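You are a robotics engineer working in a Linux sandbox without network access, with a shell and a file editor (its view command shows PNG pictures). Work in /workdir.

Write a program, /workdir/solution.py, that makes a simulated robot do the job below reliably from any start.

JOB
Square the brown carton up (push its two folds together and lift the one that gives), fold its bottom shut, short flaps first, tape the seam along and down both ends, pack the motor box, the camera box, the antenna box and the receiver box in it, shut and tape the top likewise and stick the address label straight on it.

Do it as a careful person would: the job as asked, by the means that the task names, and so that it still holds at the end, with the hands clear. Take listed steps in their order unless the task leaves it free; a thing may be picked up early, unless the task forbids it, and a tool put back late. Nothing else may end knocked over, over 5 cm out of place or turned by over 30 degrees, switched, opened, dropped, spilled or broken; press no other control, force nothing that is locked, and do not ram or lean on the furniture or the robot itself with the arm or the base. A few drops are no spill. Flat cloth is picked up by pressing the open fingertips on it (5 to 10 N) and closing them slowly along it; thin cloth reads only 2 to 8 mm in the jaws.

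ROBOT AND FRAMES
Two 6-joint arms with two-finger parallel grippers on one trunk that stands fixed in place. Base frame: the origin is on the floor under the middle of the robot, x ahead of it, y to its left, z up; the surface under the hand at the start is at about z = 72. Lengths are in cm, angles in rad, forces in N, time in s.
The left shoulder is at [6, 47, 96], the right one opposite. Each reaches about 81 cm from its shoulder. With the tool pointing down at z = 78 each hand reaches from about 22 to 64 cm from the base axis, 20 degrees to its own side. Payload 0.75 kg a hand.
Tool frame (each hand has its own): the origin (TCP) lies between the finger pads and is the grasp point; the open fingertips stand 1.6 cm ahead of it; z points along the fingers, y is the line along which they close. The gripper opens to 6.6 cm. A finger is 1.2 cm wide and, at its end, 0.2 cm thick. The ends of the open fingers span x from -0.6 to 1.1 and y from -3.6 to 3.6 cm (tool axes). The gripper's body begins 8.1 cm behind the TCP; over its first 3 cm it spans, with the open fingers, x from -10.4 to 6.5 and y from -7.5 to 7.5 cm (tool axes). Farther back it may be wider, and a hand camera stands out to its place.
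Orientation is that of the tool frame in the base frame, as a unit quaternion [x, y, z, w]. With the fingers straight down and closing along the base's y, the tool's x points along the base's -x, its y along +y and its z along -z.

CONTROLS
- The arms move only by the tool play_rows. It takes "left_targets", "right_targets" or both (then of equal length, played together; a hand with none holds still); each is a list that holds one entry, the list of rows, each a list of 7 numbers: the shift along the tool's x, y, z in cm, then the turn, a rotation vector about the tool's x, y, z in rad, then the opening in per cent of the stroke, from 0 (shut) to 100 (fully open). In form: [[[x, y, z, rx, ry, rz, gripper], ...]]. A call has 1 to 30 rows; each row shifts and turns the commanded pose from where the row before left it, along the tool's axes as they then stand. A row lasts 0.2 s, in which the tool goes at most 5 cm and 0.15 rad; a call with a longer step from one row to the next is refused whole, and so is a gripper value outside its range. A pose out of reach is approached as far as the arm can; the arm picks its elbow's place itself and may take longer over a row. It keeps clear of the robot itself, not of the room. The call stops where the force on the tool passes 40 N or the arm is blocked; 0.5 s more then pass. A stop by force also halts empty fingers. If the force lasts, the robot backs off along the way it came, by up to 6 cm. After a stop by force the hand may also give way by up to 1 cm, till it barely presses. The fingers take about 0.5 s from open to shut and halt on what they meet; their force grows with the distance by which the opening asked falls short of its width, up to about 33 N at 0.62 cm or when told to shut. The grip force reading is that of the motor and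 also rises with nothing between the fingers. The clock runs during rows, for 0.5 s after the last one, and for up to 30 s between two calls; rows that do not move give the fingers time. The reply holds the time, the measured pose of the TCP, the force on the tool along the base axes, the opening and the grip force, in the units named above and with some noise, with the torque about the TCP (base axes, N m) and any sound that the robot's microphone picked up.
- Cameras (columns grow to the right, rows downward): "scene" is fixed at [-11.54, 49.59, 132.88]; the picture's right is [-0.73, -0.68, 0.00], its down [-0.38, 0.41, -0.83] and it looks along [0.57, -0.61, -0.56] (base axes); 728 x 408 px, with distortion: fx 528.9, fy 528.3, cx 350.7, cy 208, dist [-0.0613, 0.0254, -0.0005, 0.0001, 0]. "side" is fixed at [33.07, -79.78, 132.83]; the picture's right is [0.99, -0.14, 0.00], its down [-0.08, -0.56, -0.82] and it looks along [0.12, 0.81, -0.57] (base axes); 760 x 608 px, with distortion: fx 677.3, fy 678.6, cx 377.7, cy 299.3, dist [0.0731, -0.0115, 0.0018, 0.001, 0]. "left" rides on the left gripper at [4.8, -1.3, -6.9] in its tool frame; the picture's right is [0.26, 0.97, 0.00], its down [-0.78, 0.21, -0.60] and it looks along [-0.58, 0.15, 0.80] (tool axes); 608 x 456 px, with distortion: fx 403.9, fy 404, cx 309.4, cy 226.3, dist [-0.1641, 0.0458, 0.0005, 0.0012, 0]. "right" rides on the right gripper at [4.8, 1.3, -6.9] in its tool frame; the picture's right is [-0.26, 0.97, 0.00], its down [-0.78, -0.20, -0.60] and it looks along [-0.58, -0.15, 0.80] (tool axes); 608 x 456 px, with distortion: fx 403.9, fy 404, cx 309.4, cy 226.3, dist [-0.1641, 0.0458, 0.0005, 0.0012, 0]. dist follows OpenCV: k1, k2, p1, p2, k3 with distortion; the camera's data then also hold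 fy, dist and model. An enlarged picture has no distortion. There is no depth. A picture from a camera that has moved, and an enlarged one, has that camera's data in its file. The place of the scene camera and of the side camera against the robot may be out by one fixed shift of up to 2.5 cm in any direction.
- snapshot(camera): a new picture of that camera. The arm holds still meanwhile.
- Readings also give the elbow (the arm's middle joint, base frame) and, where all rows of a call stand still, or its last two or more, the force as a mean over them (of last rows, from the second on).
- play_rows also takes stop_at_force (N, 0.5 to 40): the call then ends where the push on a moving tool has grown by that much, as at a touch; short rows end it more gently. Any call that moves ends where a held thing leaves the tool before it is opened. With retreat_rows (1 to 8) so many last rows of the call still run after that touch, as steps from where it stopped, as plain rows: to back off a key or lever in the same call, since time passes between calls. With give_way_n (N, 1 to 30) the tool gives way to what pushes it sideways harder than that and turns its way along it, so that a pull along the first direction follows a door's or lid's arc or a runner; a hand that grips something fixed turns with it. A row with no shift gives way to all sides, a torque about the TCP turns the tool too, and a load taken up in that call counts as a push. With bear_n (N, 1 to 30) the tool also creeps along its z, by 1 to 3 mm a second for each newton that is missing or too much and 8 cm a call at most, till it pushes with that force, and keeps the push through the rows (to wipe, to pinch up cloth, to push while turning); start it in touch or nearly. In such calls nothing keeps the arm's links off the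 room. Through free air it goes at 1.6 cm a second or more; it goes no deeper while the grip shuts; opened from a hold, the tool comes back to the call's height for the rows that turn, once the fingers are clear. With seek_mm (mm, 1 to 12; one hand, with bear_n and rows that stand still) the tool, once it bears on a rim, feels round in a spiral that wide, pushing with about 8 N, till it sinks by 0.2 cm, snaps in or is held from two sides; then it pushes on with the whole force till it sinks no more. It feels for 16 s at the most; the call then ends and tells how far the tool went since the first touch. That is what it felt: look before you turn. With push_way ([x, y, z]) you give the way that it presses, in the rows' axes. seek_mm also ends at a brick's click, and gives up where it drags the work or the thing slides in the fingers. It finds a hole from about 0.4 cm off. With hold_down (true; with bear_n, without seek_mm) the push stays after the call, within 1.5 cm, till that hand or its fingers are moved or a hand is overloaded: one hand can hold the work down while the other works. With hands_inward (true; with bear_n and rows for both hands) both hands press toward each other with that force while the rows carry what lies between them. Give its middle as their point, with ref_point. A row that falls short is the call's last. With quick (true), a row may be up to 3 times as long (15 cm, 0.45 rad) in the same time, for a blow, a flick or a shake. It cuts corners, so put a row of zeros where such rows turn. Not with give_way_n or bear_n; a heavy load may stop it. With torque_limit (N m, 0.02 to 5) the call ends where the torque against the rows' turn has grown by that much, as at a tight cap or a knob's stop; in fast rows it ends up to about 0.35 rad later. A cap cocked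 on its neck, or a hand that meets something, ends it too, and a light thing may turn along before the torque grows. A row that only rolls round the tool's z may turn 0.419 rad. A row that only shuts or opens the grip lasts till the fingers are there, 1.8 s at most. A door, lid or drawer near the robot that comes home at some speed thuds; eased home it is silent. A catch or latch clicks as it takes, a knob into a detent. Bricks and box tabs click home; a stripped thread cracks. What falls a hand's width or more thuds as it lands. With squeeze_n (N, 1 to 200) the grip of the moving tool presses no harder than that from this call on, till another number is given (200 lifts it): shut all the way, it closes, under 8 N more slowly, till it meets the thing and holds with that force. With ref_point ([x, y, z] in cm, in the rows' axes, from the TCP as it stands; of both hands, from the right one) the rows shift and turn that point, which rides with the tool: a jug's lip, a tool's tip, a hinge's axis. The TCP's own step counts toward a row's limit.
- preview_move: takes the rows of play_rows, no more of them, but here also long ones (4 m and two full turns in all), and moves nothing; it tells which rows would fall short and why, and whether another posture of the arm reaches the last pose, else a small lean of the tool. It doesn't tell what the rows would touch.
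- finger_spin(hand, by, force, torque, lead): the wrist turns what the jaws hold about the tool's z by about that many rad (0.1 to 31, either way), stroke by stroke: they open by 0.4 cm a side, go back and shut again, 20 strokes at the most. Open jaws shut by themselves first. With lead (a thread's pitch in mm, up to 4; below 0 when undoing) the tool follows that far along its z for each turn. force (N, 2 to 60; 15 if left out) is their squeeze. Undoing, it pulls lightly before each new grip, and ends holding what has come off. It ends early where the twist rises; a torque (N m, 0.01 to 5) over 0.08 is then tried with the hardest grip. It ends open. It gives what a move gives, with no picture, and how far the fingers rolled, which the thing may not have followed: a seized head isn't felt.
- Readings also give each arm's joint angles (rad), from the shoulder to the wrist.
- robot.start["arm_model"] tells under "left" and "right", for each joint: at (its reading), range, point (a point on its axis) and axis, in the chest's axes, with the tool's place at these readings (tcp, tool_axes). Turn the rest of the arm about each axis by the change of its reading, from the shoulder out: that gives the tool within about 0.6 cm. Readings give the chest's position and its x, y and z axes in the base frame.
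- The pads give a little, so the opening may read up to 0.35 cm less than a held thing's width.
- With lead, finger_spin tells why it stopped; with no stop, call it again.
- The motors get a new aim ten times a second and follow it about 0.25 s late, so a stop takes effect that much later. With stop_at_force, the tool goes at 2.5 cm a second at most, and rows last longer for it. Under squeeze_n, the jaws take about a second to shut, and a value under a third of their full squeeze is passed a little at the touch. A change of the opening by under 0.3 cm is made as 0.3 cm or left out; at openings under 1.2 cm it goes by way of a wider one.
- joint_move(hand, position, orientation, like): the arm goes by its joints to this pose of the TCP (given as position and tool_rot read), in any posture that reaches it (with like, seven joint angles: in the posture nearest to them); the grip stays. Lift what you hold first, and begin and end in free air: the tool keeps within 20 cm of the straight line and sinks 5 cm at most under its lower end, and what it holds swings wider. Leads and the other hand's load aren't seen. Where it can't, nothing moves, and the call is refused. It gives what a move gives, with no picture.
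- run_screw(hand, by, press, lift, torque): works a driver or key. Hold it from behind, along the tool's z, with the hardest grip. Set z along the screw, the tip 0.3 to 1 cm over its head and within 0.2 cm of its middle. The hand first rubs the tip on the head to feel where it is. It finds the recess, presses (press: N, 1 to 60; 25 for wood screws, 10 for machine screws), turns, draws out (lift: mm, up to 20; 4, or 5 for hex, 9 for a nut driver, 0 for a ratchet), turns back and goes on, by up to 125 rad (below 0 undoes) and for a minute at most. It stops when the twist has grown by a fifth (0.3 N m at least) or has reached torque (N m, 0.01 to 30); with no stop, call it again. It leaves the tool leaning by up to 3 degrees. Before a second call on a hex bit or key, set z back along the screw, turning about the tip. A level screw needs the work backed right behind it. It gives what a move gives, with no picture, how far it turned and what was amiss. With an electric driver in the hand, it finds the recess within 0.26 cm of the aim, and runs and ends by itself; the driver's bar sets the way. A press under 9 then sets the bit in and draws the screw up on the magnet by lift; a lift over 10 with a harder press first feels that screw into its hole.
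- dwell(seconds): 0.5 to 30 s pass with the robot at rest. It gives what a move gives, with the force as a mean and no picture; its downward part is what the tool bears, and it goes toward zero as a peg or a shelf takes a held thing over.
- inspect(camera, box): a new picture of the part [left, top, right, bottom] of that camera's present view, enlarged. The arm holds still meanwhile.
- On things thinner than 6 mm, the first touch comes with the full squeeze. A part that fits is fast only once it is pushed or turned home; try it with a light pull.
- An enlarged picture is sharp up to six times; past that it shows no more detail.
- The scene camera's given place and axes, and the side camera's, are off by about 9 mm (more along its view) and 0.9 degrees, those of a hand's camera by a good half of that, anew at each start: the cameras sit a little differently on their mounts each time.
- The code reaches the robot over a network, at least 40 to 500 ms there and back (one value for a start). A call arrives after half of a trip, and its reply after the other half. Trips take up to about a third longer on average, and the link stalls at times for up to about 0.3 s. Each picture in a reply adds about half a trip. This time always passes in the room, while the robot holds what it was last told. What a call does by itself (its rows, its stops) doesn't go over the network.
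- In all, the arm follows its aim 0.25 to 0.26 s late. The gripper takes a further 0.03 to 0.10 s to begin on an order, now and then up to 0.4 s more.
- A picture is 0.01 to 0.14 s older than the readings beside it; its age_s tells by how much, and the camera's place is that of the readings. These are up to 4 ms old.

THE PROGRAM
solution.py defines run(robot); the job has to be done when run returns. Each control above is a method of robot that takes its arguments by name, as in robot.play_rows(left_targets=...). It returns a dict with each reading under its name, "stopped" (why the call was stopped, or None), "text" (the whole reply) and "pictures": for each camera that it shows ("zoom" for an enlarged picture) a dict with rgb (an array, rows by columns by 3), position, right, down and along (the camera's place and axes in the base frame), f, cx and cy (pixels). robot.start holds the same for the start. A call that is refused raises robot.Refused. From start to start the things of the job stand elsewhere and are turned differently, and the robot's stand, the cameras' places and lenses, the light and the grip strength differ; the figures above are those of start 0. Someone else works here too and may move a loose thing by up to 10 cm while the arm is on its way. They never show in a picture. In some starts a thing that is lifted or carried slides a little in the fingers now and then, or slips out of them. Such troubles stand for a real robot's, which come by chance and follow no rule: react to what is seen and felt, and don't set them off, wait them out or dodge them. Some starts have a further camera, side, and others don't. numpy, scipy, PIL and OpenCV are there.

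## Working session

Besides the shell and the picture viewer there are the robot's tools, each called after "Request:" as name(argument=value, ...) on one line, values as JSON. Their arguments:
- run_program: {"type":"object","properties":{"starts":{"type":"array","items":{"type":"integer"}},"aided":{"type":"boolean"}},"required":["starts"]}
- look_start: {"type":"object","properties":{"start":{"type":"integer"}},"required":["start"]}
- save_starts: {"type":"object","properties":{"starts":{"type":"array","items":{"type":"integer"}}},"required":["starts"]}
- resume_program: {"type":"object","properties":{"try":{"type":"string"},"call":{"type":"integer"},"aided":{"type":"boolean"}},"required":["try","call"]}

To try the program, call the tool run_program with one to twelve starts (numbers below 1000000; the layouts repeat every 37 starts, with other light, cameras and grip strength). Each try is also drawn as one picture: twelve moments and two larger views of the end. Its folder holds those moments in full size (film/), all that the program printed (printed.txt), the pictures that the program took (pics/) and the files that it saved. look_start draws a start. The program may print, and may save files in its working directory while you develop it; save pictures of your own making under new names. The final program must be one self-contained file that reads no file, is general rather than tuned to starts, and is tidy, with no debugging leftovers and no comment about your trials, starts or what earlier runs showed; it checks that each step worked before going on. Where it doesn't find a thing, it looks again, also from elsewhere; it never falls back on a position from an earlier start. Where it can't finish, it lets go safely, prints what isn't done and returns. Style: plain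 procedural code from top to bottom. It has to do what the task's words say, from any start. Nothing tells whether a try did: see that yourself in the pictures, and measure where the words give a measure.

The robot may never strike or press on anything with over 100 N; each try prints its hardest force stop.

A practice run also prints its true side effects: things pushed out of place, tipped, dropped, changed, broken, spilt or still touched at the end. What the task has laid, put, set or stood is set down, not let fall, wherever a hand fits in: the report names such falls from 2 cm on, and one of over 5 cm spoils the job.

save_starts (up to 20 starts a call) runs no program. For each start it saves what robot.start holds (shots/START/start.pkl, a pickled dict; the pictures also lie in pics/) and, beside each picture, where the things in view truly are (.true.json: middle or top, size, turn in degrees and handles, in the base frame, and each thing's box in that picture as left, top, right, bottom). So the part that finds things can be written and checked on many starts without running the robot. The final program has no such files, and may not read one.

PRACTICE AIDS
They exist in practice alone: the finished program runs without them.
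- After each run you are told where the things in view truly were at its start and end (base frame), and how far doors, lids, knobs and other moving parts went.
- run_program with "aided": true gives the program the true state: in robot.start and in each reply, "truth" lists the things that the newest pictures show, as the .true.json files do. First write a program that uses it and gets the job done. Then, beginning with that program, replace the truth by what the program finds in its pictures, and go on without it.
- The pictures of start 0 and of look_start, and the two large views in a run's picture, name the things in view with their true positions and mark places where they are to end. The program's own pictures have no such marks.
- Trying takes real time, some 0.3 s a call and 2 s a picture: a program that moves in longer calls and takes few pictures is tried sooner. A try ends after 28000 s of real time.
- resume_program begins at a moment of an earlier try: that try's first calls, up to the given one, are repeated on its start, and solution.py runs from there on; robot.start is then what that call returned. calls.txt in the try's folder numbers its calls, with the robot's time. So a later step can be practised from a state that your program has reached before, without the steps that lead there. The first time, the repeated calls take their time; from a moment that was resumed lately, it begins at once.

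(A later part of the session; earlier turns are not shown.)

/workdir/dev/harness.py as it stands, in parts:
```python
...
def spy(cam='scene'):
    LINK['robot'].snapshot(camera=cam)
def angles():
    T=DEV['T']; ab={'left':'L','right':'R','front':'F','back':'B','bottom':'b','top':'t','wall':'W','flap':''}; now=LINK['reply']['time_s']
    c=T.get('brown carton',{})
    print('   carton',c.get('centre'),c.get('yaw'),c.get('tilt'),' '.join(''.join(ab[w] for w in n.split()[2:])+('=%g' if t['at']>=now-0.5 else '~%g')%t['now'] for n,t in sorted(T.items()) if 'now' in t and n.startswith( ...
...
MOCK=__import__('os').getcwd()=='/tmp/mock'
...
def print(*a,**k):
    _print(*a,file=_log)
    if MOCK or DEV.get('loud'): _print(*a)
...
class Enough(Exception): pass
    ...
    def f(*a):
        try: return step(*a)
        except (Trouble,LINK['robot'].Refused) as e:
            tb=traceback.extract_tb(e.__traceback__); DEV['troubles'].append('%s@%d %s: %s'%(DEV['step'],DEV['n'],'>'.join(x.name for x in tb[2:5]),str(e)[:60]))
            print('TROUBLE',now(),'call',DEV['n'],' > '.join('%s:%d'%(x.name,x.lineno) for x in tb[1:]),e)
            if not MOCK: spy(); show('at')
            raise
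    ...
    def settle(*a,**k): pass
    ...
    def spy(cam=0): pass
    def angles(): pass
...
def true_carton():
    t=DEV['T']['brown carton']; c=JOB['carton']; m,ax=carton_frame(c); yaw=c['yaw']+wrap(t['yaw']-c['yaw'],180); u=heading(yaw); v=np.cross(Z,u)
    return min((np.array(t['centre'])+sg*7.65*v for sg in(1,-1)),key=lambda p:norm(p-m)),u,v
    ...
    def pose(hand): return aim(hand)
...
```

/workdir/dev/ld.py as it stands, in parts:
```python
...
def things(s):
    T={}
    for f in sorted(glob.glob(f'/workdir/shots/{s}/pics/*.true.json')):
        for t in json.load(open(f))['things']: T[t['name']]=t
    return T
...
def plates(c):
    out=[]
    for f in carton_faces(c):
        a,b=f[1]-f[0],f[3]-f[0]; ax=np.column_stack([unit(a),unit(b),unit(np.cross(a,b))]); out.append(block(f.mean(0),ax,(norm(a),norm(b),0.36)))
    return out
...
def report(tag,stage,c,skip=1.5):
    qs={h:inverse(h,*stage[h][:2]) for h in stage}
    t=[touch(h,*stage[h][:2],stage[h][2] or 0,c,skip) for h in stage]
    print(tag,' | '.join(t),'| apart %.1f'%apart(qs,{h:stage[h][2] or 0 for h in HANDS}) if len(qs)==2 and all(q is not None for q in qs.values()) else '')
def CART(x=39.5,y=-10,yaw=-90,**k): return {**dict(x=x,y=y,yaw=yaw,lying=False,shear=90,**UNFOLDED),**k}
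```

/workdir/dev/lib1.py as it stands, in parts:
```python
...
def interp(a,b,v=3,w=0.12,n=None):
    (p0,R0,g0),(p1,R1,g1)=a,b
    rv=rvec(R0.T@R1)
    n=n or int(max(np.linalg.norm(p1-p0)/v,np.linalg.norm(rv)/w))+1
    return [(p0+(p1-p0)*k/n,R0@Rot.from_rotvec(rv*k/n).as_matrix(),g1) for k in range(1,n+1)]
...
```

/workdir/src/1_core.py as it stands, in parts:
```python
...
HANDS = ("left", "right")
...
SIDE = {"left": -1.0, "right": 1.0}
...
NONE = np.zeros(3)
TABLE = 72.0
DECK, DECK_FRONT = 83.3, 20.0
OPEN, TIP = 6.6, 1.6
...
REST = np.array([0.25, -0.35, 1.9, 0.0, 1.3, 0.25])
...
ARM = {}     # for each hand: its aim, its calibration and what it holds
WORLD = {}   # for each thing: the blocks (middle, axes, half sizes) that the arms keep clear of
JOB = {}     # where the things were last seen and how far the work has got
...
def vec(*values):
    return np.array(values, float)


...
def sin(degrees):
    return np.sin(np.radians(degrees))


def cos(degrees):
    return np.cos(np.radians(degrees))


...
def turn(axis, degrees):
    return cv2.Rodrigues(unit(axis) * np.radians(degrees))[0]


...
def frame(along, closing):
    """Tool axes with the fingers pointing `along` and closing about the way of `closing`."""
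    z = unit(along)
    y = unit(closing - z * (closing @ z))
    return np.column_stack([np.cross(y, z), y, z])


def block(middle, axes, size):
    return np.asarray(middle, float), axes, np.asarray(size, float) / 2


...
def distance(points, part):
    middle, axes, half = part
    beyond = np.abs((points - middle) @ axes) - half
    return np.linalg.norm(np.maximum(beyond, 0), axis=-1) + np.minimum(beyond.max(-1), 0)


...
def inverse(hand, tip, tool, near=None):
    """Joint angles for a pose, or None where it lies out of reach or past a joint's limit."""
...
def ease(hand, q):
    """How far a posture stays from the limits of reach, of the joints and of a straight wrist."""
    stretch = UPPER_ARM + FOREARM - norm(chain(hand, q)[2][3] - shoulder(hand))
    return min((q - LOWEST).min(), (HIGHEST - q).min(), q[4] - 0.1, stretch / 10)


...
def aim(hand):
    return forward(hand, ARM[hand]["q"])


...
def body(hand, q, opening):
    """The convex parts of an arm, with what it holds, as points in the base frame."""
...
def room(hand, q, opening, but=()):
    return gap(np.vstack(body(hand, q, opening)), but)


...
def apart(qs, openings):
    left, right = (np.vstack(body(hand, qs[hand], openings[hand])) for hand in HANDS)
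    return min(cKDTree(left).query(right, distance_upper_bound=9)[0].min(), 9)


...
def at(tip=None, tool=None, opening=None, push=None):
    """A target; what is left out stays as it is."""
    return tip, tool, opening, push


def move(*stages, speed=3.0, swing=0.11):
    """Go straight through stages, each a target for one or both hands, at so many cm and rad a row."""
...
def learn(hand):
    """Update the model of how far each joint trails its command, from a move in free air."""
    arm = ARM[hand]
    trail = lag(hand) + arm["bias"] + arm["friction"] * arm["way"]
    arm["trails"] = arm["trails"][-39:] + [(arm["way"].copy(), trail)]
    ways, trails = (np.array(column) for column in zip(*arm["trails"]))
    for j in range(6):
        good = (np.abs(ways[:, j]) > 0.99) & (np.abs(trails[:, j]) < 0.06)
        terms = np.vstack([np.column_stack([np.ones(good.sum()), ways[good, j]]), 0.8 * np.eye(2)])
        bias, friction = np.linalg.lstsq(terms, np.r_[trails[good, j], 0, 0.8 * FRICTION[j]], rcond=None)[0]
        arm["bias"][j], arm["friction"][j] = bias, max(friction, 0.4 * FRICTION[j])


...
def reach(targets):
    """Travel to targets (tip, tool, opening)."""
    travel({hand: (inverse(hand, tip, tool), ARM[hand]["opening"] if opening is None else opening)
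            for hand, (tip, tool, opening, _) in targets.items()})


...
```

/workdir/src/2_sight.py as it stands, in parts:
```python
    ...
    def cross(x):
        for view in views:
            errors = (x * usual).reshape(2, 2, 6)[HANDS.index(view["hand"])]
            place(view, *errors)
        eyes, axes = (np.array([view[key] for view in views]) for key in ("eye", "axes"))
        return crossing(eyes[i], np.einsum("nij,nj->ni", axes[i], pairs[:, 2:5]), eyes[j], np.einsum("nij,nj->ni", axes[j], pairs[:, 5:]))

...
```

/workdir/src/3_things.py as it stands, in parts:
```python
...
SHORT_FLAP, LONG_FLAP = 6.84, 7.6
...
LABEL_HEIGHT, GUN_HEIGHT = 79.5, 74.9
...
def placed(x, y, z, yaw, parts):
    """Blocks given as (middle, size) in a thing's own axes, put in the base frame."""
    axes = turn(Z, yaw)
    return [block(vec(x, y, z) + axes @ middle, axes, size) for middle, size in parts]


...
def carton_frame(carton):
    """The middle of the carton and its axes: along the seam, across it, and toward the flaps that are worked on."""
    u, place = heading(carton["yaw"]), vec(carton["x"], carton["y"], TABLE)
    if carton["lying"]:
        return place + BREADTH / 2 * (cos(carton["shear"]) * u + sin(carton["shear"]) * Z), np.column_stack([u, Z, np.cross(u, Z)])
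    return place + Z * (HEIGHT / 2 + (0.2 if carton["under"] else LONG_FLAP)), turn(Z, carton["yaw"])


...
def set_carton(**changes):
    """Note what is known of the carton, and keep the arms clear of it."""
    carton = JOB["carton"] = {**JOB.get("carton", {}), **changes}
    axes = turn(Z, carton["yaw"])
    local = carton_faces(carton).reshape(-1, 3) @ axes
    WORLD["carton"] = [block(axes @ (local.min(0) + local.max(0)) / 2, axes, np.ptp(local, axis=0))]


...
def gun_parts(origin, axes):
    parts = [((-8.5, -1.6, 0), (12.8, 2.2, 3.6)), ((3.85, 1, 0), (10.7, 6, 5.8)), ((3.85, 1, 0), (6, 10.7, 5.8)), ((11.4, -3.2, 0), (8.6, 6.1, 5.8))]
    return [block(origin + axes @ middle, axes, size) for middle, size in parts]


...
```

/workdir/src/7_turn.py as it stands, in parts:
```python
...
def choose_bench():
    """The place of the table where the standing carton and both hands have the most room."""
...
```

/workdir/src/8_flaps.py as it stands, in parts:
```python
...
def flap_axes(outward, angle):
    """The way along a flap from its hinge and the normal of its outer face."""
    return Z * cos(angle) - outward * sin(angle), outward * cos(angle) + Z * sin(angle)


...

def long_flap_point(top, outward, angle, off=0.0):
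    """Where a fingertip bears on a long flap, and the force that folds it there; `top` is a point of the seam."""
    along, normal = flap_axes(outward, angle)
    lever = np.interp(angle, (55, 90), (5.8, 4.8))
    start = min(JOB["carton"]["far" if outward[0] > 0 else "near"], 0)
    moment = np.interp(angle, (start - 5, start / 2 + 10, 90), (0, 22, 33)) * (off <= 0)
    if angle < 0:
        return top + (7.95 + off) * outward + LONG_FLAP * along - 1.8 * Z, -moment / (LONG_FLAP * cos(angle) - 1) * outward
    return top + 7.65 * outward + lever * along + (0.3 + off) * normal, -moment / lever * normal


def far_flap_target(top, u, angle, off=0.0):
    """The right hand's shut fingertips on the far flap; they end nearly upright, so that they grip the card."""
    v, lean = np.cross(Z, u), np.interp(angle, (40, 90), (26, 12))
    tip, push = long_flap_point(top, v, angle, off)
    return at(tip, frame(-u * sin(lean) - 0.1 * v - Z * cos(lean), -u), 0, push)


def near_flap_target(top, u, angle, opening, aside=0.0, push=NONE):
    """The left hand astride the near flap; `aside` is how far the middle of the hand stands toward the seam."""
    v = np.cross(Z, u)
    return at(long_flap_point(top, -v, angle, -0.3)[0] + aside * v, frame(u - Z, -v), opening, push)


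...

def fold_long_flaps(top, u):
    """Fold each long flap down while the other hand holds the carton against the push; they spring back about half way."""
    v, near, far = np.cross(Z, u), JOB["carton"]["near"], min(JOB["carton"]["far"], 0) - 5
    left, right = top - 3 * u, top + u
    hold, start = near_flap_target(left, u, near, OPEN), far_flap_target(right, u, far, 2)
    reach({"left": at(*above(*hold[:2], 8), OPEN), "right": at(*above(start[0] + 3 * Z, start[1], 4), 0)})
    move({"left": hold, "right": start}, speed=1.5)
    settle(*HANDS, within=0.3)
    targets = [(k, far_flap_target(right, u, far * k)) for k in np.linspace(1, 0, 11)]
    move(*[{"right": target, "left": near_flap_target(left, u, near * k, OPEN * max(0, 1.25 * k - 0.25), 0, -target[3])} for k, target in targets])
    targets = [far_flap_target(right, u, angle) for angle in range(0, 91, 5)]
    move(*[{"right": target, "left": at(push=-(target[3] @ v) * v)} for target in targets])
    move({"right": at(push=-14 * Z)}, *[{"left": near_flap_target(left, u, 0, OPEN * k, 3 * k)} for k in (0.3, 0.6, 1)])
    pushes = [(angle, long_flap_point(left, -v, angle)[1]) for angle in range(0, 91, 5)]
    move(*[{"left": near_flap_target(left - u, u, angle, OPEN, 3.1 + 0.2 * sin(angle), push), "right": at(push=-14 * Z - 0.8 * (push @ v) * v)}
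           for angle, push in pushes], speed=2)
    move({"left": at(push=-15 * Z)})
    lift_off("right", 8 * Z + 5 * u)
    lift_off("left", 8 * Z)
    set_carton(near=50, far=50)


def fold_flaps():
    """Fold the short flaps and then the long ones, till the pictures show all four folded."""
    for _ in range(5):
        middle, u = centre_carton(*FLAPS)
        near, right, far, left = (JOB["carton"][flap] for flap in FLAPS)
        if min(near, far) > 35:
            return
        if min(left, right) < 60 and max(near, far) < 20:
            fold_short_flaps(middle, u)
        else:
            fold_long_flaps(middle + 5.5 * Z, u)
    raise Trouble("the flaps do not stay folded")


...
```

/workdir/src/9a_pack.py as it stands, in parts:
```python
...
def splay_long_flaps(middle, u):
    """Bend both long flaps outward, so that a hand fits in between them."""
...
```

```bash
cd /workdir && cat src/9a_pack.py; for s in 0 2; do dev/lg 105_start$s | sed -n '/pack_box1/,/tape_half3/p' | grep "carton x\|CHECK\|TROUB" | cut -c1-120; done
```

```text
# ---------------------------------------------------------------- packing

PACKING = {"motor box": (2.2, -3.5), "camera box": (2.3, 3.4), "antenna box": (-5.7, -3.4), "receiver box": (-4.9, 2.6)}
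FLOOR = TABLE + 0.8


def splay_point(top, outward, angle, off=0.0):
    """Where a fingertip bears on the inner face of a long flap that leans outward, and the force that bends it there."""
    along, normal = flap_axes(outward, -angle)
    lever = np.interp(angle, (40, 80), (5.6, 4.2))
    return top + 7.65 * outward + lever * along - (0.4 + off) * normal, np.interp(angle, (-5, 10, 90), (0, 23, 33)) / lever * normal * (not off)


def splay_long_flaps(middle, u):
    """Bend both long flaps outward, so that a hand fits in between them."""
    v, top, near = np.cross(Z, u), middle + 5.5 * Z, JOB["carton"]["near"]

    def far_target(angle, off=0.0):
        tip, push = splay_point(top + 0.5 * u, v, angle, off)
        lean = np.interp(angle, (20, 70), (26, 10))
        return at(tip, frame(-u * sin(lean) + 0.15 * v - Z * cos(lean), -u), 0, push)

    def near_target(angle):
        tip, push = splay_point(top - 1.5 * u, -v, angle)
        opening = np.interp(angle, (10, 45), (1, 3.4))
        return at(tip - (opening / 2 + 0.2) * v, frame(u - Z, -v), opening, push)

    left = top - 2.5 * u
    hold, start = near_flap_target(left, u, near, OPEN), far_target(0, 1.8)
    reach({"left": at(*above(*hold[:2], 8), OPEN), "right": at(*above(*start[:2], 6), 0)})
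    move({"left": hold, "right": start}, speed=1.5)
    settle(*HANDS, within=0.3)
    move(*[{"left": near_flap_target(left, u, near * k, OPEN * k)} for k in (0.8, 0.6, 0.4, 0.2, 0, 0)])
    targets = [far_target(angle) for angle in range(-5, 81, 5)]
    move(*[{"right": target, "left": at(push=-(target[3] @ v) * v - 3 * Z)} for target in targets])
    press = (targets[-1][3] @ Z) * Z
    move(*[{"left": target, "right": at(push=press - 0.8 * (target[3] @ v) * v)} for target in map(near_target, range(5, 81, 5))])
    move({hand: at(aim(hand)[0] + 0.5 * Z, push=NONE) for hand in HANDS}, {hand: at(aim(hand)[0] + 8 * Z - 2 * SIDE[hand] * v) for hand in HANDS}, speed=1.5)
    set_carton(near=-38, far=-38)


def pack_box(name):
    """Set a box down in its corner of the carton; the hand leans toward the middle, where there is room for it."""
    middle, u = centre_carton(*FLAPS)
    if max(JOB["carton"]["near"], JOB["carton"]["far"]) > -18:
        splay_long_flaps(middle, u)
        middle, u = centre_carton(*FLAPS)
    (along, across), size, v = PACKING[name], vec(*BOXES[name][1]), np.cross(Z, u)
    views = locate_box(name, ["right"])
    grasps = [(Z * max(size[2] - 1.8, 0.9) - (abs(along) - np.clip(abs(along), 2.5, 3.3)) * end * X, frame(-Z, -end * Y)) for end in (1, -1)]
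    opening = min(size[1] + 2.2, OPEN)
    tip, tool = max(grasps, key=lambda grasp: min(1, clearance("right", [above(*box_pose(JOB[name], *grasp), rise) for rise in (0, 6)], opening, (name, "deck")))
                    - 0.1 * box_pose(JOB[name], *grasp)[1][0, 0])
    take_box(name, views, "right", tip, tool, opening)
    axes = turn(u, 12.5 * np.sign(across)) @ turn(Z, bearing(along * tool[0, 0] * u))
    foot = vec(*middle[:2], FLOOR + 0.11 * size[1]) + along * u + across * v
    tip, tool = foot + axes @ tip, axes @ tool
    reach({"right": at(tip + 21 * Z, tool)})
    go("right", tip + 12 * Z)
    settle("right")
    go("right", tip + 2 * Z, speed=1.5)
    go("right", tip - 0.2 * Z, speed=0.6)
    check_hold("right", name)
    if (pose("right")[0] - tip)[2] > 1:
        go("right", tip + 21 * Z, speed=2)
        raise Trouble(f"something is in the way of the {name}")
    release("right", size[1] + 1)
    JOB[name] = foot, bearing(u)
    go("right", tip + 8 * Z, speed=2)
    total, count = agreement([picture("right")], [(BOXES[name][0], [corners(block(foot + size[2] / 2 * Z, turn(Z, bearing(u)), size))])])
    go("right", tip + 19 * Z)
    print('   in carton', total / (count + 1), count)
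    if total <= -0.6 * count:
        raise Trouble(f"the {name} is not to be seen in the carton")
CHECKPOINT pack_box1 call 486 t=937.1 real=899
941.3 carton x 37.6 y -9.1 yaw -90.3 N0 R0 F0 L0 err [-0.2 0.4 0. ] yaw 0.7 q=0.93
969.4 carton x 37.9 y -9.3 yaw -87.3 N-38 R0 F-44 L-6 err [0.2 0.2 0. ] yaw 1.7 q=0.94
TROUBLE 977.4 call 506 pack_box:1770 > take_box:1087 > go:417 > move:412 a straight move leaves the arm's reach
992.6 carton x 37.9 y -9.0 yaw -87.8 N-38 R0 F-50 L0 err [0.3 0.6 0. ] yaw 1.2 q=0.95
CHECKPOINT pack_box2 call 534 t=1021.2 real=973
1024.7 carton x 37.6 y -9.2 yaw -87.6 N-38 R0 F-38 L-6 err [-0. 0.4 0. ] yaw 1.4 q=0.95
CHECKPOINT pack_box3 call 558 t=1055.0 real=1000
1058.5 carton x 37.6 y -9.0 yaw -87.5 N-38 R-6 F-38 L-6 err [0.1 0.6 0. ] yaw 1.5 q=0.94
CHECKPOINT pack_box4 call 582 t=1088.8 real=1025
1093.6 carton x 37.6 y -9.1 yaw -87.9 N-38 R0 F-38 L-6 err [0. 0.5 0. ] yaw 1.1 q=0.95
CHECKPOINT fold_flaps2 call 604 t=1123.3 real=1050
1128.8 carton x 37.6 y -9.1 yaw -87.4 N-38 R0 F-38 L-6 err [0.1 0.5 0. ] yaw 1.6 q=0.95
1155.0 carton x 37.6 y -8.6 yaw -87.8 N-38 R95 F-38 L95 err [0. 0.4 0. ] yaw 0.2 q=0.90
1189.4 carton x 38.1 y -8.3 yaw -88.3 N50 R95 F56 L95 err [0. 0.4 0. ] yaw 1.7 q=0.89
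CHECKPOINT tape_half3 call 632 t=1189.4 real=1101
CHECKPOINT pack_box1 call 327 t=670.1 real=628
674.5 carton x 37.3 y -9.8 yaw -89.4 N0 R0 F6 L0 err [ 0.5 -0.2 0. ] yaw -0.4 q=0.94
699.0 carton x 37.0 y -9.9 yaw -86.4 N-38 R0 F-38 L-6 err [ 0.2 -0.1 0. ] yaw 0.6 q=0.94
CHECKPOINT pack_box2 call 357 t=730.5 real=681
734.2 carton x 37.0 y -9.9 yaw -86.9 N-38 R-12 F-38 L-6 err [ 0.3 -0. 0. ] yaw 0.1 q=0.93
CHECKPOINT pack_box3 call 380 t=768.1 real=712
771.9 carton x 36.7 y -10.0 yaw -86.6 N-38 R-18 F-38 L-6 err [ 0.2 -0.2 0. ] yaw 0.4 q=0.93
CHECKPOINT pack_box4 call 403 t=805.2 real=741
810.4 carton x 36.7 y -9.9 yaw -87.7 N-38 R-18 F-38 L-6 err [ 0.2 -0.2 0. ] yaw 0.3 q=0.93
CHECKPOINT fold_flaps2 call 426 t=845.7 real=773
851.6 carton x 36.7 y -9.9 yaw -87.9 N-38 R-18 F-38 L-6 err [ 0.2 -0.2 0. ] yaw 0.1 q=0.93
880.3 carton x 36.8 y -9.5 yaw -87.2 N-38 R95 F-38 L95 err [ 0.3 -0.2 0. ] yaw -0.2 q=0.89
914.6 carton x 37.3 y -8.9 yaw -86.3 N56 R95 F56 L95 err [ 0.1 -0.2 0. ] yaw 0.7 q=0.88
CHECKPOINT tape_half3 call 452 t=914.6 real=829
```

```bash
cd /workdir && cp -r src bak/src_0800 && python3 - <<'E'
p='src/8_flaps.py'; s=open(p).read()
a=s.index('def long_flap_point'); b=s.index('def fold_flaps')
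old=s[a:b]
keep=old[:old.index('def far_flap_target')]+old[old.index('def near_flap_target'):old.index('def fold_long_flaps')]
new='''def long_flap_stage(top, u, angles, force=0.0, off=0.0):
    """Each hand's shut fingers as a wedge on the edge of a long flap: their push bends it and holds the carton down."""
    stage = {}
    for hand, angle in zip(HANDS, angles):
        outward, inward = SIDE[hand] * np.cross(Z, u), -SIDE[hand] * u
        along, normal = flap_axes(outward, angle)
        way = turn(Z, np.interp(angle, (-30, 5), (20, -25))) @ inward
        tool = frame(way - Z * np.interp(angle, (-20, 5), (1.25, 1)), np.cross(way, Z))
        edge = top + 7.65 * outward - 2.5 * inward + LONG_FLAP * along
        tip = edge - tool @ vec(-1.9, 1.8, -4)
        slope = np.interp(angle, (-30, 0, 55, 90), (80, 35, 35, 0))
        pressed = outward * sin(slope) + Z * cos(slope)
        stage[hand] = at(tip + max(0, 0.5 - (tip - edge) @ normal) * normal + off * pressed, tool, 0, -force * pressed)
    return stage


def fold_long_flaps(top, u):
    """Fold both long flaps down on the short ones; they spring back about half way."""
    stage, start = partial(long_flap_stage, top, u), np.minimum([JOB["carton"]["near"], JOB["carton"]["far"]], 0)
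    reach({hand: at(tip + 5 * Z, tool, 0) for hand, (tip, tool, _, _) in stage(start, off=2).items()})
    move(stage(start, off=1.5), speed=1.5)
    settle(*HANDS, within=0.3)
    move(*[stage(start * share, 3 * (1 - share)) for share in np.linspace(1, 0, 9)], speed=1)
    for angle in range(0,91,15): move(*[stage((a, a), np.interp(a, (0, 60, 90), (4, 6, 12))) for a in (angle-10,angle-5,angle) if a>0] or [stage((0,0),4)]); flog(angle)
    move(stage((90, 90), off=0.5), stage((60, 60), off=2), stage((60, 60), off=6), speed=1.5)
    set_carton(near=50, far=50)


'''
s=s[:a]+keep+new+s[b:]
open(p,'w').write(s)
open('dev/harness.py','a').write('''def flog(tag):
    if MOCK: return
    spy(); M,u,v=true_carton(); print('  ',tag,*[f"{h[0]} err={((pose(h)[0]-aim(h)[0])@np.column_stack([u,v,Z])).round(1)}" for h in HANDS],end=''); angles()
''')
E
sed -i 's/    _print(\*a,file=_log)/    _print(*a,file=_log,**k)/' dev/harness.py
cd dev && cat > t17.py <<'E'
from ld import *
for x,y,under in((39.5,-10,0),(36.5,-9,90),(41,-17,0),(41,-7,0),(36.5,-17,90)):
  print(x,y,under)
  for a in ((-50,-30,-15,0,30,60,90) if under else (0,30,60,90)):
    c=CART(x,y,near=a,far=a,left=95,right=95,under=under); m,ax=carton_frame(c); st=long_flap_stage(m+5.5*Z,ax[:,0],(a,a))
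    WORLD['deck']=[block((DECK_FRONT - 25, 0, DECK - 10), np.eye(3), (50, 130, 20))]
    for h in HANDS: ARM[h]=dict(load=None)
    q=inverse('left',*st['left'][:2]); report('%3d tip %s deck %.1f'%(a,((st['left'][0]-m-5.5*Z)@ax).round(1),room('left',q,0) if q is not None else 0),st,c)
E
python3 t17.py
```

```text
39.5 -10 0
  0 tip [ 2.  -8.1  6. ] deck 16.8 e0.43 q6 2.0 f+/Nf -0.0 D405/Nf 2.1 | e0.61 q6 2.1 f+/Ff -0.0 D405/Ff 2.1 | apart 1.2
 30 tip [ 2.  -5.   5.7] deck 18.9 e0.15 q6 1.9 f+/Nf -0.2 D405/Ff 0.5 | e0.42 q6 2.2 f+/Ff -0.2 D405/Nf 0.5 | apart 0.8
 60 tip [ 2.  -2.1  3.8] deck 0.0 None | e0.33 q6 2.1 f+/Ff 0.3 D405/Nf 1.8 
 90 tip [ 2.  -0.2  0.5] deck 0.0 None | e0.23 q6 1.9 f+/Nf 0.7 D405/Rw 0.8 
36.5 -9 90
-50 tip [  0.6 -11.    2.2] deck 0.0 None | e0.45 q6 1.4 f-/Ff -0.2 D405/Ff 2.0 
-30 tip [  0.6 -10.3   3.6] deck 0.0 None | e0.49 q6 1.5 f+/Ff -0.1 D405/Ff 2.0 
-15 tip [ 1.5 -9.5  5. ] deck 6.8 e0.43 q6 2.3 f+/Nf -0.2 D405/Nf 1.6 | e0.66 q6 1.7 f+/Ff -0.2 D405/Ff 1.6 | apart 7.3
  0 tip [ 2.  -8.1  6. ] deck 9.7 e0.53 q6 1.8 f+/Nf -0.0 D405/Nf 2.1 | e0.40 q6 1.8 f+/Ff -0.0 D405/Ff 2.1 | apart 1.2
 30 tip [ 2.  -5.   5.7] deck 12.5 e0.41 q6 1.7 f+/Nf -0.2 D405/Ff 0.5 | e0.22 q6 1.8 f+/Ff -0.2 D405/Nf 0.5 | apart 0.8
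 60 tip [ 2.  -2.1  3.8] deck 13.9 e0.31 q6 1.7 f+/Nf 0.3 D405/Ff 1.8 | e0.15 q6 1.5 f+/Ff 0.3 D405/Nf 1.8 | apart 0.1
 90 tip [ 2.  -0.2  0.5] deck 13.9 e0.21 q6 1.7 f+/Ff 0.7 D405/Lw 0.8 | e0.13 q6 1.0 f+/Nf 0.7 D405/Rw 0.8 | apart 0.3
41 -17 0
  0 tip [ 2.  -8.1  6. ] deck 0.0 None | e0.68 q6 1.9 f+/Ff -0.0 D405/Ff 2.1 
 30 tip [ 2.  -5.   5.7] deck 0.0 None | e0.50 q6 1.9 f+/Ff -0.2 D405/Nf 0.5 
 60 tip [ 2.  -2.1  3.8] deck 0.0 None | e0.42 q6 1.8 f+/Ff 0.3 D405/Nf 1.8 
 90 tip [ 2.  -0.2  0.5] deck 0.0 None | e0.33 q6 1.6 f+/Nf 0.7 D405/Rw 0.8 
41 -7 0
  0 tip [ 2.  -8.1  6. ] deck 17.9 e0.58 q6 1.9 f+/Nf -0.0 D405/Nf 2.1 | e0.63 q6 2.2 f+/Ff -0.0 D405/Ff 2.1 | apart 1.2
 30 tip [ 2.  -5.   5.7] deck 20.1 e0.28 q6 1.8 f+/Nf -0.2 D405/Ff 0.5 | e0.44 q6 2.3 f+/Ff -0.2 D405/Nf 0.5 | apart 0.8
 60 tip [ 2.  -2.1  3.8] deck 21.5 e0.14 q6 1.9 f+/Nf 0.3 D405/Ff 1.8 | e0.35 q6 2.2 f+/Ff 0.3 D405/Nf 1.8 | apart 0.1
 90 tip [ 2.  -0.2  0.5] deck 19.9 e0.07 q6 1.8 f+/Ff 0.7 D405/Lw 0.8 | e0.24 q6 2.1 f+/Nf 0.7 D405/Rw 0.8 | apart 0.3
36.5 -17 90
-50 tip [  0.6 -11.    2.2] deck 0.0 None | e0.56 q6 1.3 f-/Ff -0.2 D405/Ff 2.0 
-30 tip [  0.6 -10.3   3.6] deck 0.0 None | e0.61 q6 1.3 f+/Ff -0.1 D405/Ff 2.0 
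-15 tip [ 1.5 -9.5  5. ] deck 6.8 e0.37 q6 2.6 f+/Nf -0.2 D405/Nf 1.6 | e0.77 q6 1.5 f+/Ff -0.2 D405/Ff 1.6 | apart 7.3
  0 tip [ 2.  -8.1  6. ] deck 9.7 e0.15 q6 2.1 f+/Nf -0.0 D405/Nf 2.1 | e0.48 q6 1.6 f+/Ff -0.0 D405/Ff 2.1 | apart 1.2
 30 tip [ 2.  -5.   5.7] deck 0.0 None | e0.31 q6 1.5 f+/Ff -0.2 D405/Nf 0.5 
 60 tip [ 2.  -2.1  3.8] deck 0.0 None | e0.26 q6 1.2 f+/Ff 0.3 D405/Nf 1.8 
 90 tip [ 2.  -0.2  0.5] deck 0.0 None | e0.26 q6 0.8 f+/Nf 0.7 D405/Rw 0.8 
```

```bash
cd /workdir/dev && cat > bench.py <<'E'
from ld import *
def world(s):
    T=things(s); WORLD.clear(); JOB.clear(); WORLD["table"] = [block((0, 0, TABLE - 20), np.eye(3), (400, 400, 40))]; WORLD["deck"] = [block((DECK_FRONT - 25, 0, DECK - 10), np.eye(3), (50, 130, 20))]
    for h in HANDS: ARM[h]=dict(load=None,q=REST,opening=OPEN,push=NONE,holds=None,point=NONE)
    t=T['address label']; x,y=t['centre'][:2]; yaw=t['yaw']+90
    WORLD['label']=placed(x,y,LABEL_HEIGHT,yaw,[((0,0,0),(9,6,0.05))]); WORLD['feeder']=placed(x,y,LABEL_HEIGHT,yaw,[((3.8, 0, -3.75), (12, 11.8, 7.5))]); JOB['label']=vec(x,y,LABEL_HEIGHT),yaw
    if 'red tape gun' in T: t=T['red tape gun']; WORLD['gun']=gun_parts(vec(*t['centre']),turn(Z,t['yaw']))
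    return T
if __name__=='__main__':
    B={}
    for s in range(37): world(s); choose_bench(); B.setdefault(tuple(JOB['bench'][:2].astype(int).tolist()),[]).append(s)
    print(B)
E
python3 bench.py; sed -n '/^def clamp_pose/,/^def [a-z_]*(.*):$/p' ../src/6_square.py | head -12
```

```text
{(39, -10): [0, 1, 4, 5, 6, 8, 9, 16, 17, 18, 19, 21, 22, 25, 28, 29, 32, 33, 34], (37, -10): [2, 3, 7, 10, 14, 26, 27, 31], (39, -11): [11], (37, -16): [12], (37, -14): [13, 30], (38, -10): [15, 35, 36], (37, -17): [20], (37, -9): [23], (38, -14): [24]}
def clamp_pose(hand, point, u, roll, tilt, back=0.0):
    """Fingertips on an end wall, on the line through a point; at roll 0 the hand's back camera is up, at 90 away from the robot."""
    s, rolled = SIDE[hand], turn(u, -roll)
    return point + s * (LENGTH / 2 + 0.2 + back) * u, frame(-s * u * cos(tilt) - rolled @ Z * sin(tilt), -s * rolled @ np.cross(Z, u))


def squaring_room(middle, yaw):
```

```bash
cd /workdir/dev && cat > t17.py <<'E'
from bench import *
world(0)
def stage(top,u,angle,psi,dl,off):
    st={}
    for hand in HANDS:
        outward, inward = SIDE[hand] * np.cross(Z, u), -SIDE[hand] * u
        along, normal = flap_axes(outward, angle)
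        way = turn(Z, -psi) @ inward
        tool = frame(way*cos(dl) - Z * sin(dl), np.cross(way, Z))
        edge = top + 7.65 * outward - off * inward + LONG_FLAP * along
        tip = edge - tool @ vec(-1.9, -1.8, -4)
        st[hand]=at(tip + max(0, 0.5 - (tip - edge) @ normal) * normal,tool,0)
    e=tool@vec(-0.33,-0.4,-1); return st,np.degrees(np.arctan2(e[2],-e@outward)),-4*e@outward
def check(a,psi,dl,off):
    ez={h:9 for h in HANDS}; cl=9; ap=9; dk=9
    for x,y,yaw in((40.3,-11,-90),(37,-8,-84),(37.5,-18,-96),(37.5,-18,-84),(35.7,-10,-96),(35.7,-16,-90)):
      for under in ((90,) if a<0 else (0,90)):
        c=CART(x,y,yaw,near=a,far=a,left=95,right=95,under=under); m,ax=carton_frame(c); st,al,ext=stage(m+5.5*Z,ax[:,0],a,psi,dl,off)
        qs={h:inverse(h,*st[h][:2]) for h in HANDS}
        for h in HANDS: ez[h]=min(ez[h],-1 if qs[h] is None else ease(h,qs[h]))
        if all(q is not None for q in qs.values()):
            ap=min(ap,apart(qs,dict(left=0,right=0))); dk=min(dk,room('left',qs['left'],0,('label','feeder')))
            cl=min(cl,min(distance(np.vstack(body(h,qs[h],0)[2:]),p).min() for h in HANDS for p in plates(c)))
    print('a %3d psi %3d dl %d off %.1f: alpha %2.0f ext %.1f ease %.2f %.2f carton %.1f apart %.1f deck %.1f'%(a,psi,dl,off,al,ext,*ez.values(),cl,ap,dk),'tip',((st['left'][0]-m-5.5*Z)@ax).round(1))
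if __name__=='__main__':
  for a,off,cands in((-45,1,((0,55),(0,65),(-5,60),(5,70),(10,75))),(-20,2.5,((0,55),(5,55))),(0,4.5,((0,38),(0,45),(8,42),(15,45))),(30,4.5,((0,38),(0,45),(8,42),(15,45))),(60,4.5,((0,45),(8,45),(-5,45))),(90,4.5,((0,45),(0,52),(-8,50)))):
    for psi,dl in cands: check(a,psi,dl,off)
E
python3 t17.py
```

```text
a -45 psi   0 dl 55 off 1.0: alpha 58 ext 1.6 ease 0.09 0.34 carton 1.6 apart 9.0 deck 2.4 tip [  2.9 -14.8   3.2]
a -45 psi   0 dl 65 off 1.0: alpha 62 ext 1.6 ease -1.00 0.24 carton 3.2 apart 9.0 deck 1.9 tip [  2.4 -14.8   2.6]
a -45 psi  -5 dl 60 off 1.0: alpha 65 ext 1.3 ease -1.00 0.26 carton 2.3 apart 9.0 deck 2.2 tip [  2.8 -14.5   2.9]
a -45 psi   5 dl 70 off 1.0: alpha 61 ext 1.8 ease -1.00 0.20 carton 3.9 apart 9.0 deck 1.6 tip [  2.  -15.1   2.3]
a -45 psi  10 dl 75 off 1.0: alpha 61 ext 2.0 ease -1.00 0.13 carton 4.8 apart 9.0 deck 1.3 tip [  1.5 -15.3   2. ]
a -20 psi   0 dl 55 off 2.5: alpha 58 ext 1.6 ease 0.16 0.50 carton 2.6 apart 9.0 deck 5.3 tip [  1.4 -12.    5. ]
a -20 psi   5 dl 55 off 2.5: alpha 53 ext 1.9 ease 0.15 0.52 carton 2.5 apart 9.0 deck 5.2 tip [  1.2 -12.4   5. ]
a   0 psi   0 dl 38 off 4.5: alpha 42 ext 1.6 ease 0.20 0.62 carton 2.2 apart 9.0 deck 4.9 tip [-0.2 -9.4  6.6]
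a   0 psi   0 dl 45 off 4.5: alpha 50 ext 1.6 ease 0.27 0.63 carton 2.8 apart 9.0 deck 6.0 tip [-0.3 -9.4  6.1]
a   0 psi   8 dl 42 off 4.5: alpha 39 ext 2.1 ease 0.36 0.53 carton 2.5 apart 9.0 deck 6.7 tip [ -0.5 -10.    6.3]
a   0 psi  15 dl 45 off 4.5: alpha 37 ext 2.5 ease 0.29 0.42 carton 2.9 apart 8.8 deck 7.3 tip [ -0.9 -10.5   6.1]
a  30 psi   0 dl 38 off 4.5: alpha 42 ext 1.6 ease 0.26 0.61 carton 2.2 apart 8.8 deck 7.8 tip [-0.2 -5.6  5.6]
a  30 psi   0 dl 45 off 4.5: alpha 50 ext 1.6 ease 0.26 0.57 carton 2.6 apart 8.2 deck 8.3 tip [-0.3 -5.6  5.1]
a  30 psi   8 dl 42 off 4.5: alpha 39 ext 2.1 ease 0.25 0.46 carton 2.4 apart 8.2 deck 9.0 tip [-0.5 -6.2  5.3]
a  30 psi  15 dl 45 off 4.5: alpha 37 ext 2.5 ease 0.10 0.34 carton 2.8 apart 6.9 deck 9.0 tip [-0.9 -6.7  5.1]
a  60 psi   0 dl 45 off 4.5: alpha 50 ext 1.6 ease 0.17 0.51 carton 2.9 apart 4.7 deck 9.0 tip [-0.3 -3.3  3.1]
a  60 psi   8 dl 45 off 4.5: alpha 42 ext 2.1 ease 0.09 0.39 carton 2.8 apart 5.1 deck 9.0 tip [-0.6 -3.7  2.8]
a  60 psi  -5 dl 45 off 4.5: alpha 56 ext 1.3 ease 0.22 0.59 carton 3.1 apart 4.4 deck 8.8 tip [-0.2 -3.   3.2]
a  90 psi   0 dl 45 off 4.5: alpha 50 ext 1.6 ease 0.14 0.47 carton 3.4 apart 2.5 deck 8.2 tip [-0.3 -1.8  0.5]
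a  90 psi   0 dl 52 off 4.5: alpha 56 ext 1.6 ease -1.00 0.44 carton 4.6 apart 2.2 deck 8.8 tip [-0.5 -1.8  0.5]
a  90 psi  -8 dl 50 off 4.5: alpha 64 ext 1.1 ease 0.07 0.55 carton 3.8 apart 1.5 deck 8.3 tip [-0.3 -1.3  0.5]
```

```bash
cd /workdir && python3 - <<'E'
p='src/8_flaps.py'; s=open(p).read()
a=s.index('def long_flap_point'); b=s.index('def fold_flaps')
new='''def long_flap_target(hand, top, u, across, rise, opening, push):
    """A hand that comes down along the seam; the nearer the two hands are to it, the farther back they stay."""
    outward, inward = SIDE[hand] * np.cross(Z, u), -SIDE[hand] * u
    tip = top + np.interp(across, (2.2, 7.5), (-1.5, 3)) * inward + across * outward + rise * Z
    return at(tip, frame(inward - Z, outward), opening, push[0] * outward + push[1] * Z)


def wedge_stage(top, u, way, angle, force=0.0, rise=0.0):
    """Both hands' shut fingers as wedges on the long flaps' edges, bending them inward (way 1) or outward (-1)."""
    slope = np.clip(90 - angle, 0, 50)
    back = 3 * cos(slope) + 0.3 * cos(slope)
    across, height = 7.65 - way * (LONG_FLAP * sin(angle) - 2.2), LONG_FLAP * cos(angle) + 0.5 - 2.2 * sin(slope) / cos(slope)
    return {hand: long_flap_target(hand, top, u, across, height + rise, 0, (-way * force * sin(slope), -force * cos(slope))) for hand in HANDS}


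def bend_long_flaps(top, u, way, end):
    """Bend both long flaps at once; their edges' push on the fingers holds the carton down."""
    stage = partial(wedge_stage, top, u, way)
    reach(stage(-12 if way < 0 else -22, 0, 7))
    move(stage(-12 if way < 0 else -22), speed=1.5)
    settle(*HANDS, within=0.3)
    for angle in range(0,end+1,15): move(*[stage(a, np.interp(a, (-10, 10, 60, 90), (0, 3.5, 5, 9))) for a in (angle-10,angle-5,angle)]); flog(angle)
    move(stage(end, 0, 0.5), stage(50, 0, 2), stage(50, 0, 7), speed=1.5)
    set_carton(near=0.53 * way * end, far=0.53 * way * end)


def raise_long_flaps(top, u):
    """Bring splayed long flaps upright, each with the outer finger of an open hand."""
    def stage(share, force=0.0, off=0.0, rise=0.0):
        angles = [start + share * (22 - start) for start in (JOB["carton"]["near"], JOB["carton"]["far"])]
        return {hand: long_flap_target(hand, top, u, 5.4 + off - LONG_FLAP * sin(angle), LONG_FLAP * cos(angle) - 2.2 + rise, 5, (-force, 0))
                for hand, angle in zip(HANDS, angles)}

    reach(stage(0, 0, 1.3, 7))
    move(stage(0, 0, 1.3), speed=1.5)
    settle(*HANDS, within=0.3)
    for k in range(3): move(*[stage(share, min(4, 8 * share)) for share in np.linspace(k/3, (k+1)/3, 5)], speed=1); flog('raise')
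    move(stage(0.65), stage(0.65, 0, 0, 5), speed=1.5)
    set_carton(near=-5, far=-5)


def lift_off(hand, by):
    tip = aim(hand)[0]
    move({hand: at(tip + 0.5 * Z, push=NONE)}, {hand: at(tip + by)}, speed=2)


'''
new=new.replace("    back = 3 * cos(slope) + 0.3 * cos(slope)\n","")
s=s[:a]+new+s[b:]
s=s.replace('''        else:
            fold_long_flaps(middle + 5.5 * Z, u)''','''        elif min(near, far) < -15:
            raise_long_flaps(middle + 5.5 * Z, u)
        else:
            bend_long_flaps(middle + 5.5 * Z, u, 1, 90)''').replace("range(5):\n        middle, u = centre","range(6):\n        middle, u = centre")
open(p,'w').write(s)
p='src/9a_pack.py'; s=open(p).read()
a=s.index('def splay_point'); b=s.index('def pack_box')
s=s[:a]+s[b:]
s=s.replace("splay_long_flaps(middle, u)","bend_long_flaps(middle + 5.5 * Z, u, -1, 75)")
open(p,'w').write(s)
E
cd dev && cat > t17.py <<'E'
from bench import *
world(0)
def check(tag,a,f):
    ez={h:9 for h in HANDS}; cl=9; ap=9; dk=9
    for x,y,yaw in((40.3,-11,-90),(37,-8,-84),(37.5,-18,-96),(37.5,-18,-84),(35.7,-10,-96),(35.7,-16,-90)):
      for under in ((90,) if tag!='fold' else (0,90)):
        fl=0 if tag=='splay' else 95
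        c=JOB['carton']=CART(x,y,yaw,near=a,far=a,left=fl,right=fl,under=under); m,ax=carton_frame(c); st=f(m+5.5*Z,ax[:,0])
        qs={h:inverse(h,*st[h][:2]) for h in HANDS}; op=st['left'][2]
        for h in HANDS: ez[h]=min(ez[h],-1 if qs[h] is None else ease(h,qs[h]))
        if all(q is not None for q in qs.values()):
            ap=min(ap,apart(qs,dict(left=op,right=op))); dk=min(dk,room('left',qs['left'],op,('label','feeder')))
            cl=min(cl,min(distance(np.vstack(body(h,qs[h],op)[2:]),p).min() for h in HANDS for p in plates(c)))
            fg=min(distance(np.vstack(body('right',qs['right'],op)[:2]),p).min() for p in plates(c))
    print(tag,'a %3d: ease %.2f %.2f carton %.1f fingers %.1f apart %.1f deck %.1f'%(a,*ez.values(),cl,fg,ap,dk),'tip',((st['left'][0]-m-5.5*Z)@ax).round(1))
for a in(-22,0,15,30,45,60,75,90): check('fold',a,lambda t,u:wedge_stage(t,u,1,a))
for a in(-12,0,20,40,60,75): check('splay',-a,lambda t,u:wedge_stage(t,u,-1,a))
for a in(-50,-30,0,22): check('raise',a,lambda t,u:{h:long_flap_target(h,t,u,5.4-LONG_FLAP*sin(a),LONG_FLAP*cos(a)-2.2,5,(0,0)) for h in HANDS})
E
python3 t17.py
```

```text
fold a -22: ease 0.19 0.46 carton 0.1 fingers 0.1 apart 9.0 deck 3.7 tip [  3.  -12.7   4.9]
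fold a   0: ease 0.11 0.56 carton 0.2 fingers 0.1 apart 6.4 deck 5.5 tip [ 3.  -9.9  5.5]
fold a  15: ease 0.07 0.59 carton 0.1 fingers 0.0 apart 4.4 deck 6.7 tip [ 3.  -7.9  5.2]
fold a  30: ease 0.13 0.56 carton 1.0 fingers -0.2 apart 4.9 deck 7.8 tip [ 1.8 -6.1  4.5]
fold a  45: ease 0.17 0.53 carton 1.8 fingers -0.2 apart 5.5 deck 8.9 tip [ 0.4 -4.5  3.7]
fold a  60: ease 0.19 0.51 carton 3.1 fingers -0.2 apart 5.0 deck 9.0 tip [-0.6 -3.3  3. ]
fold a  75: ease 0.22 0.50 carton 4.0 fingers -0.1 apart 4.6 deck 8.6 tip [-1.2 -2.5  1.9]
fold a  90: ease 0.22 0.49 carton 4.2 fingers -0.0 apart 4.5 deck 7.8 tip [-1.5 -2.2  0.5]
splay a  12: ease 0.27 0.54 carton 2.0 fingers 0.2 apart 5.2 deck 9.0 tip [-0.1 -3.9  5.3]
splay a   0: ease 0.26 0.56 carton 1.2 fingers 0.2 apart 5.3 deck 8.8 tip [ 1.3 -5.4  5.5]
splay a -20: ease 0.21 0.59 carton 0.1 fingers 0.2 apart 4.5 deck 6.5 tip [ 3. -8.  5.]
splay a -40: ease 0.25 0.52 carton 0.1 fingers 0.2 apart 7.1 deck 3.9 tip [  3.  -10.3   3.7]
splay a -60: ease 0.21 0.46 carton 1.0 fingers 0.3 apart 9.0 deck 2.2 tip [  3. -12.   3.]
splay a -75: ease 0.18 0.41 carton 1.2 fingers 0.4 apart 9.0 deck 0.8 tip [  3.  -12.8   1.9]
raise a -50: ease 0.22 0.47 carton -0.0 fingers 0.1 apart 8.6 deck 2.4 tip [  3.  -11.2   2.7]
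raise a -30: ease 0.24 0.56 carton -0.0 fingers 0.0 apart 5.5 deck 5.0 tip [ 3.  -9.2  4.4]
raise a   0: ease 0.26 0.56 carton 1.4 fingers -0.1 apart 2.1 deck 8.7 tip [ 1.2 -5.4  5.4]
raise a  22: ease 0.27 0.53 carton 2.9 fingers -0.2 apart 1.6 deck 9.0 tip [-1.2 -2.6  4.8]
```

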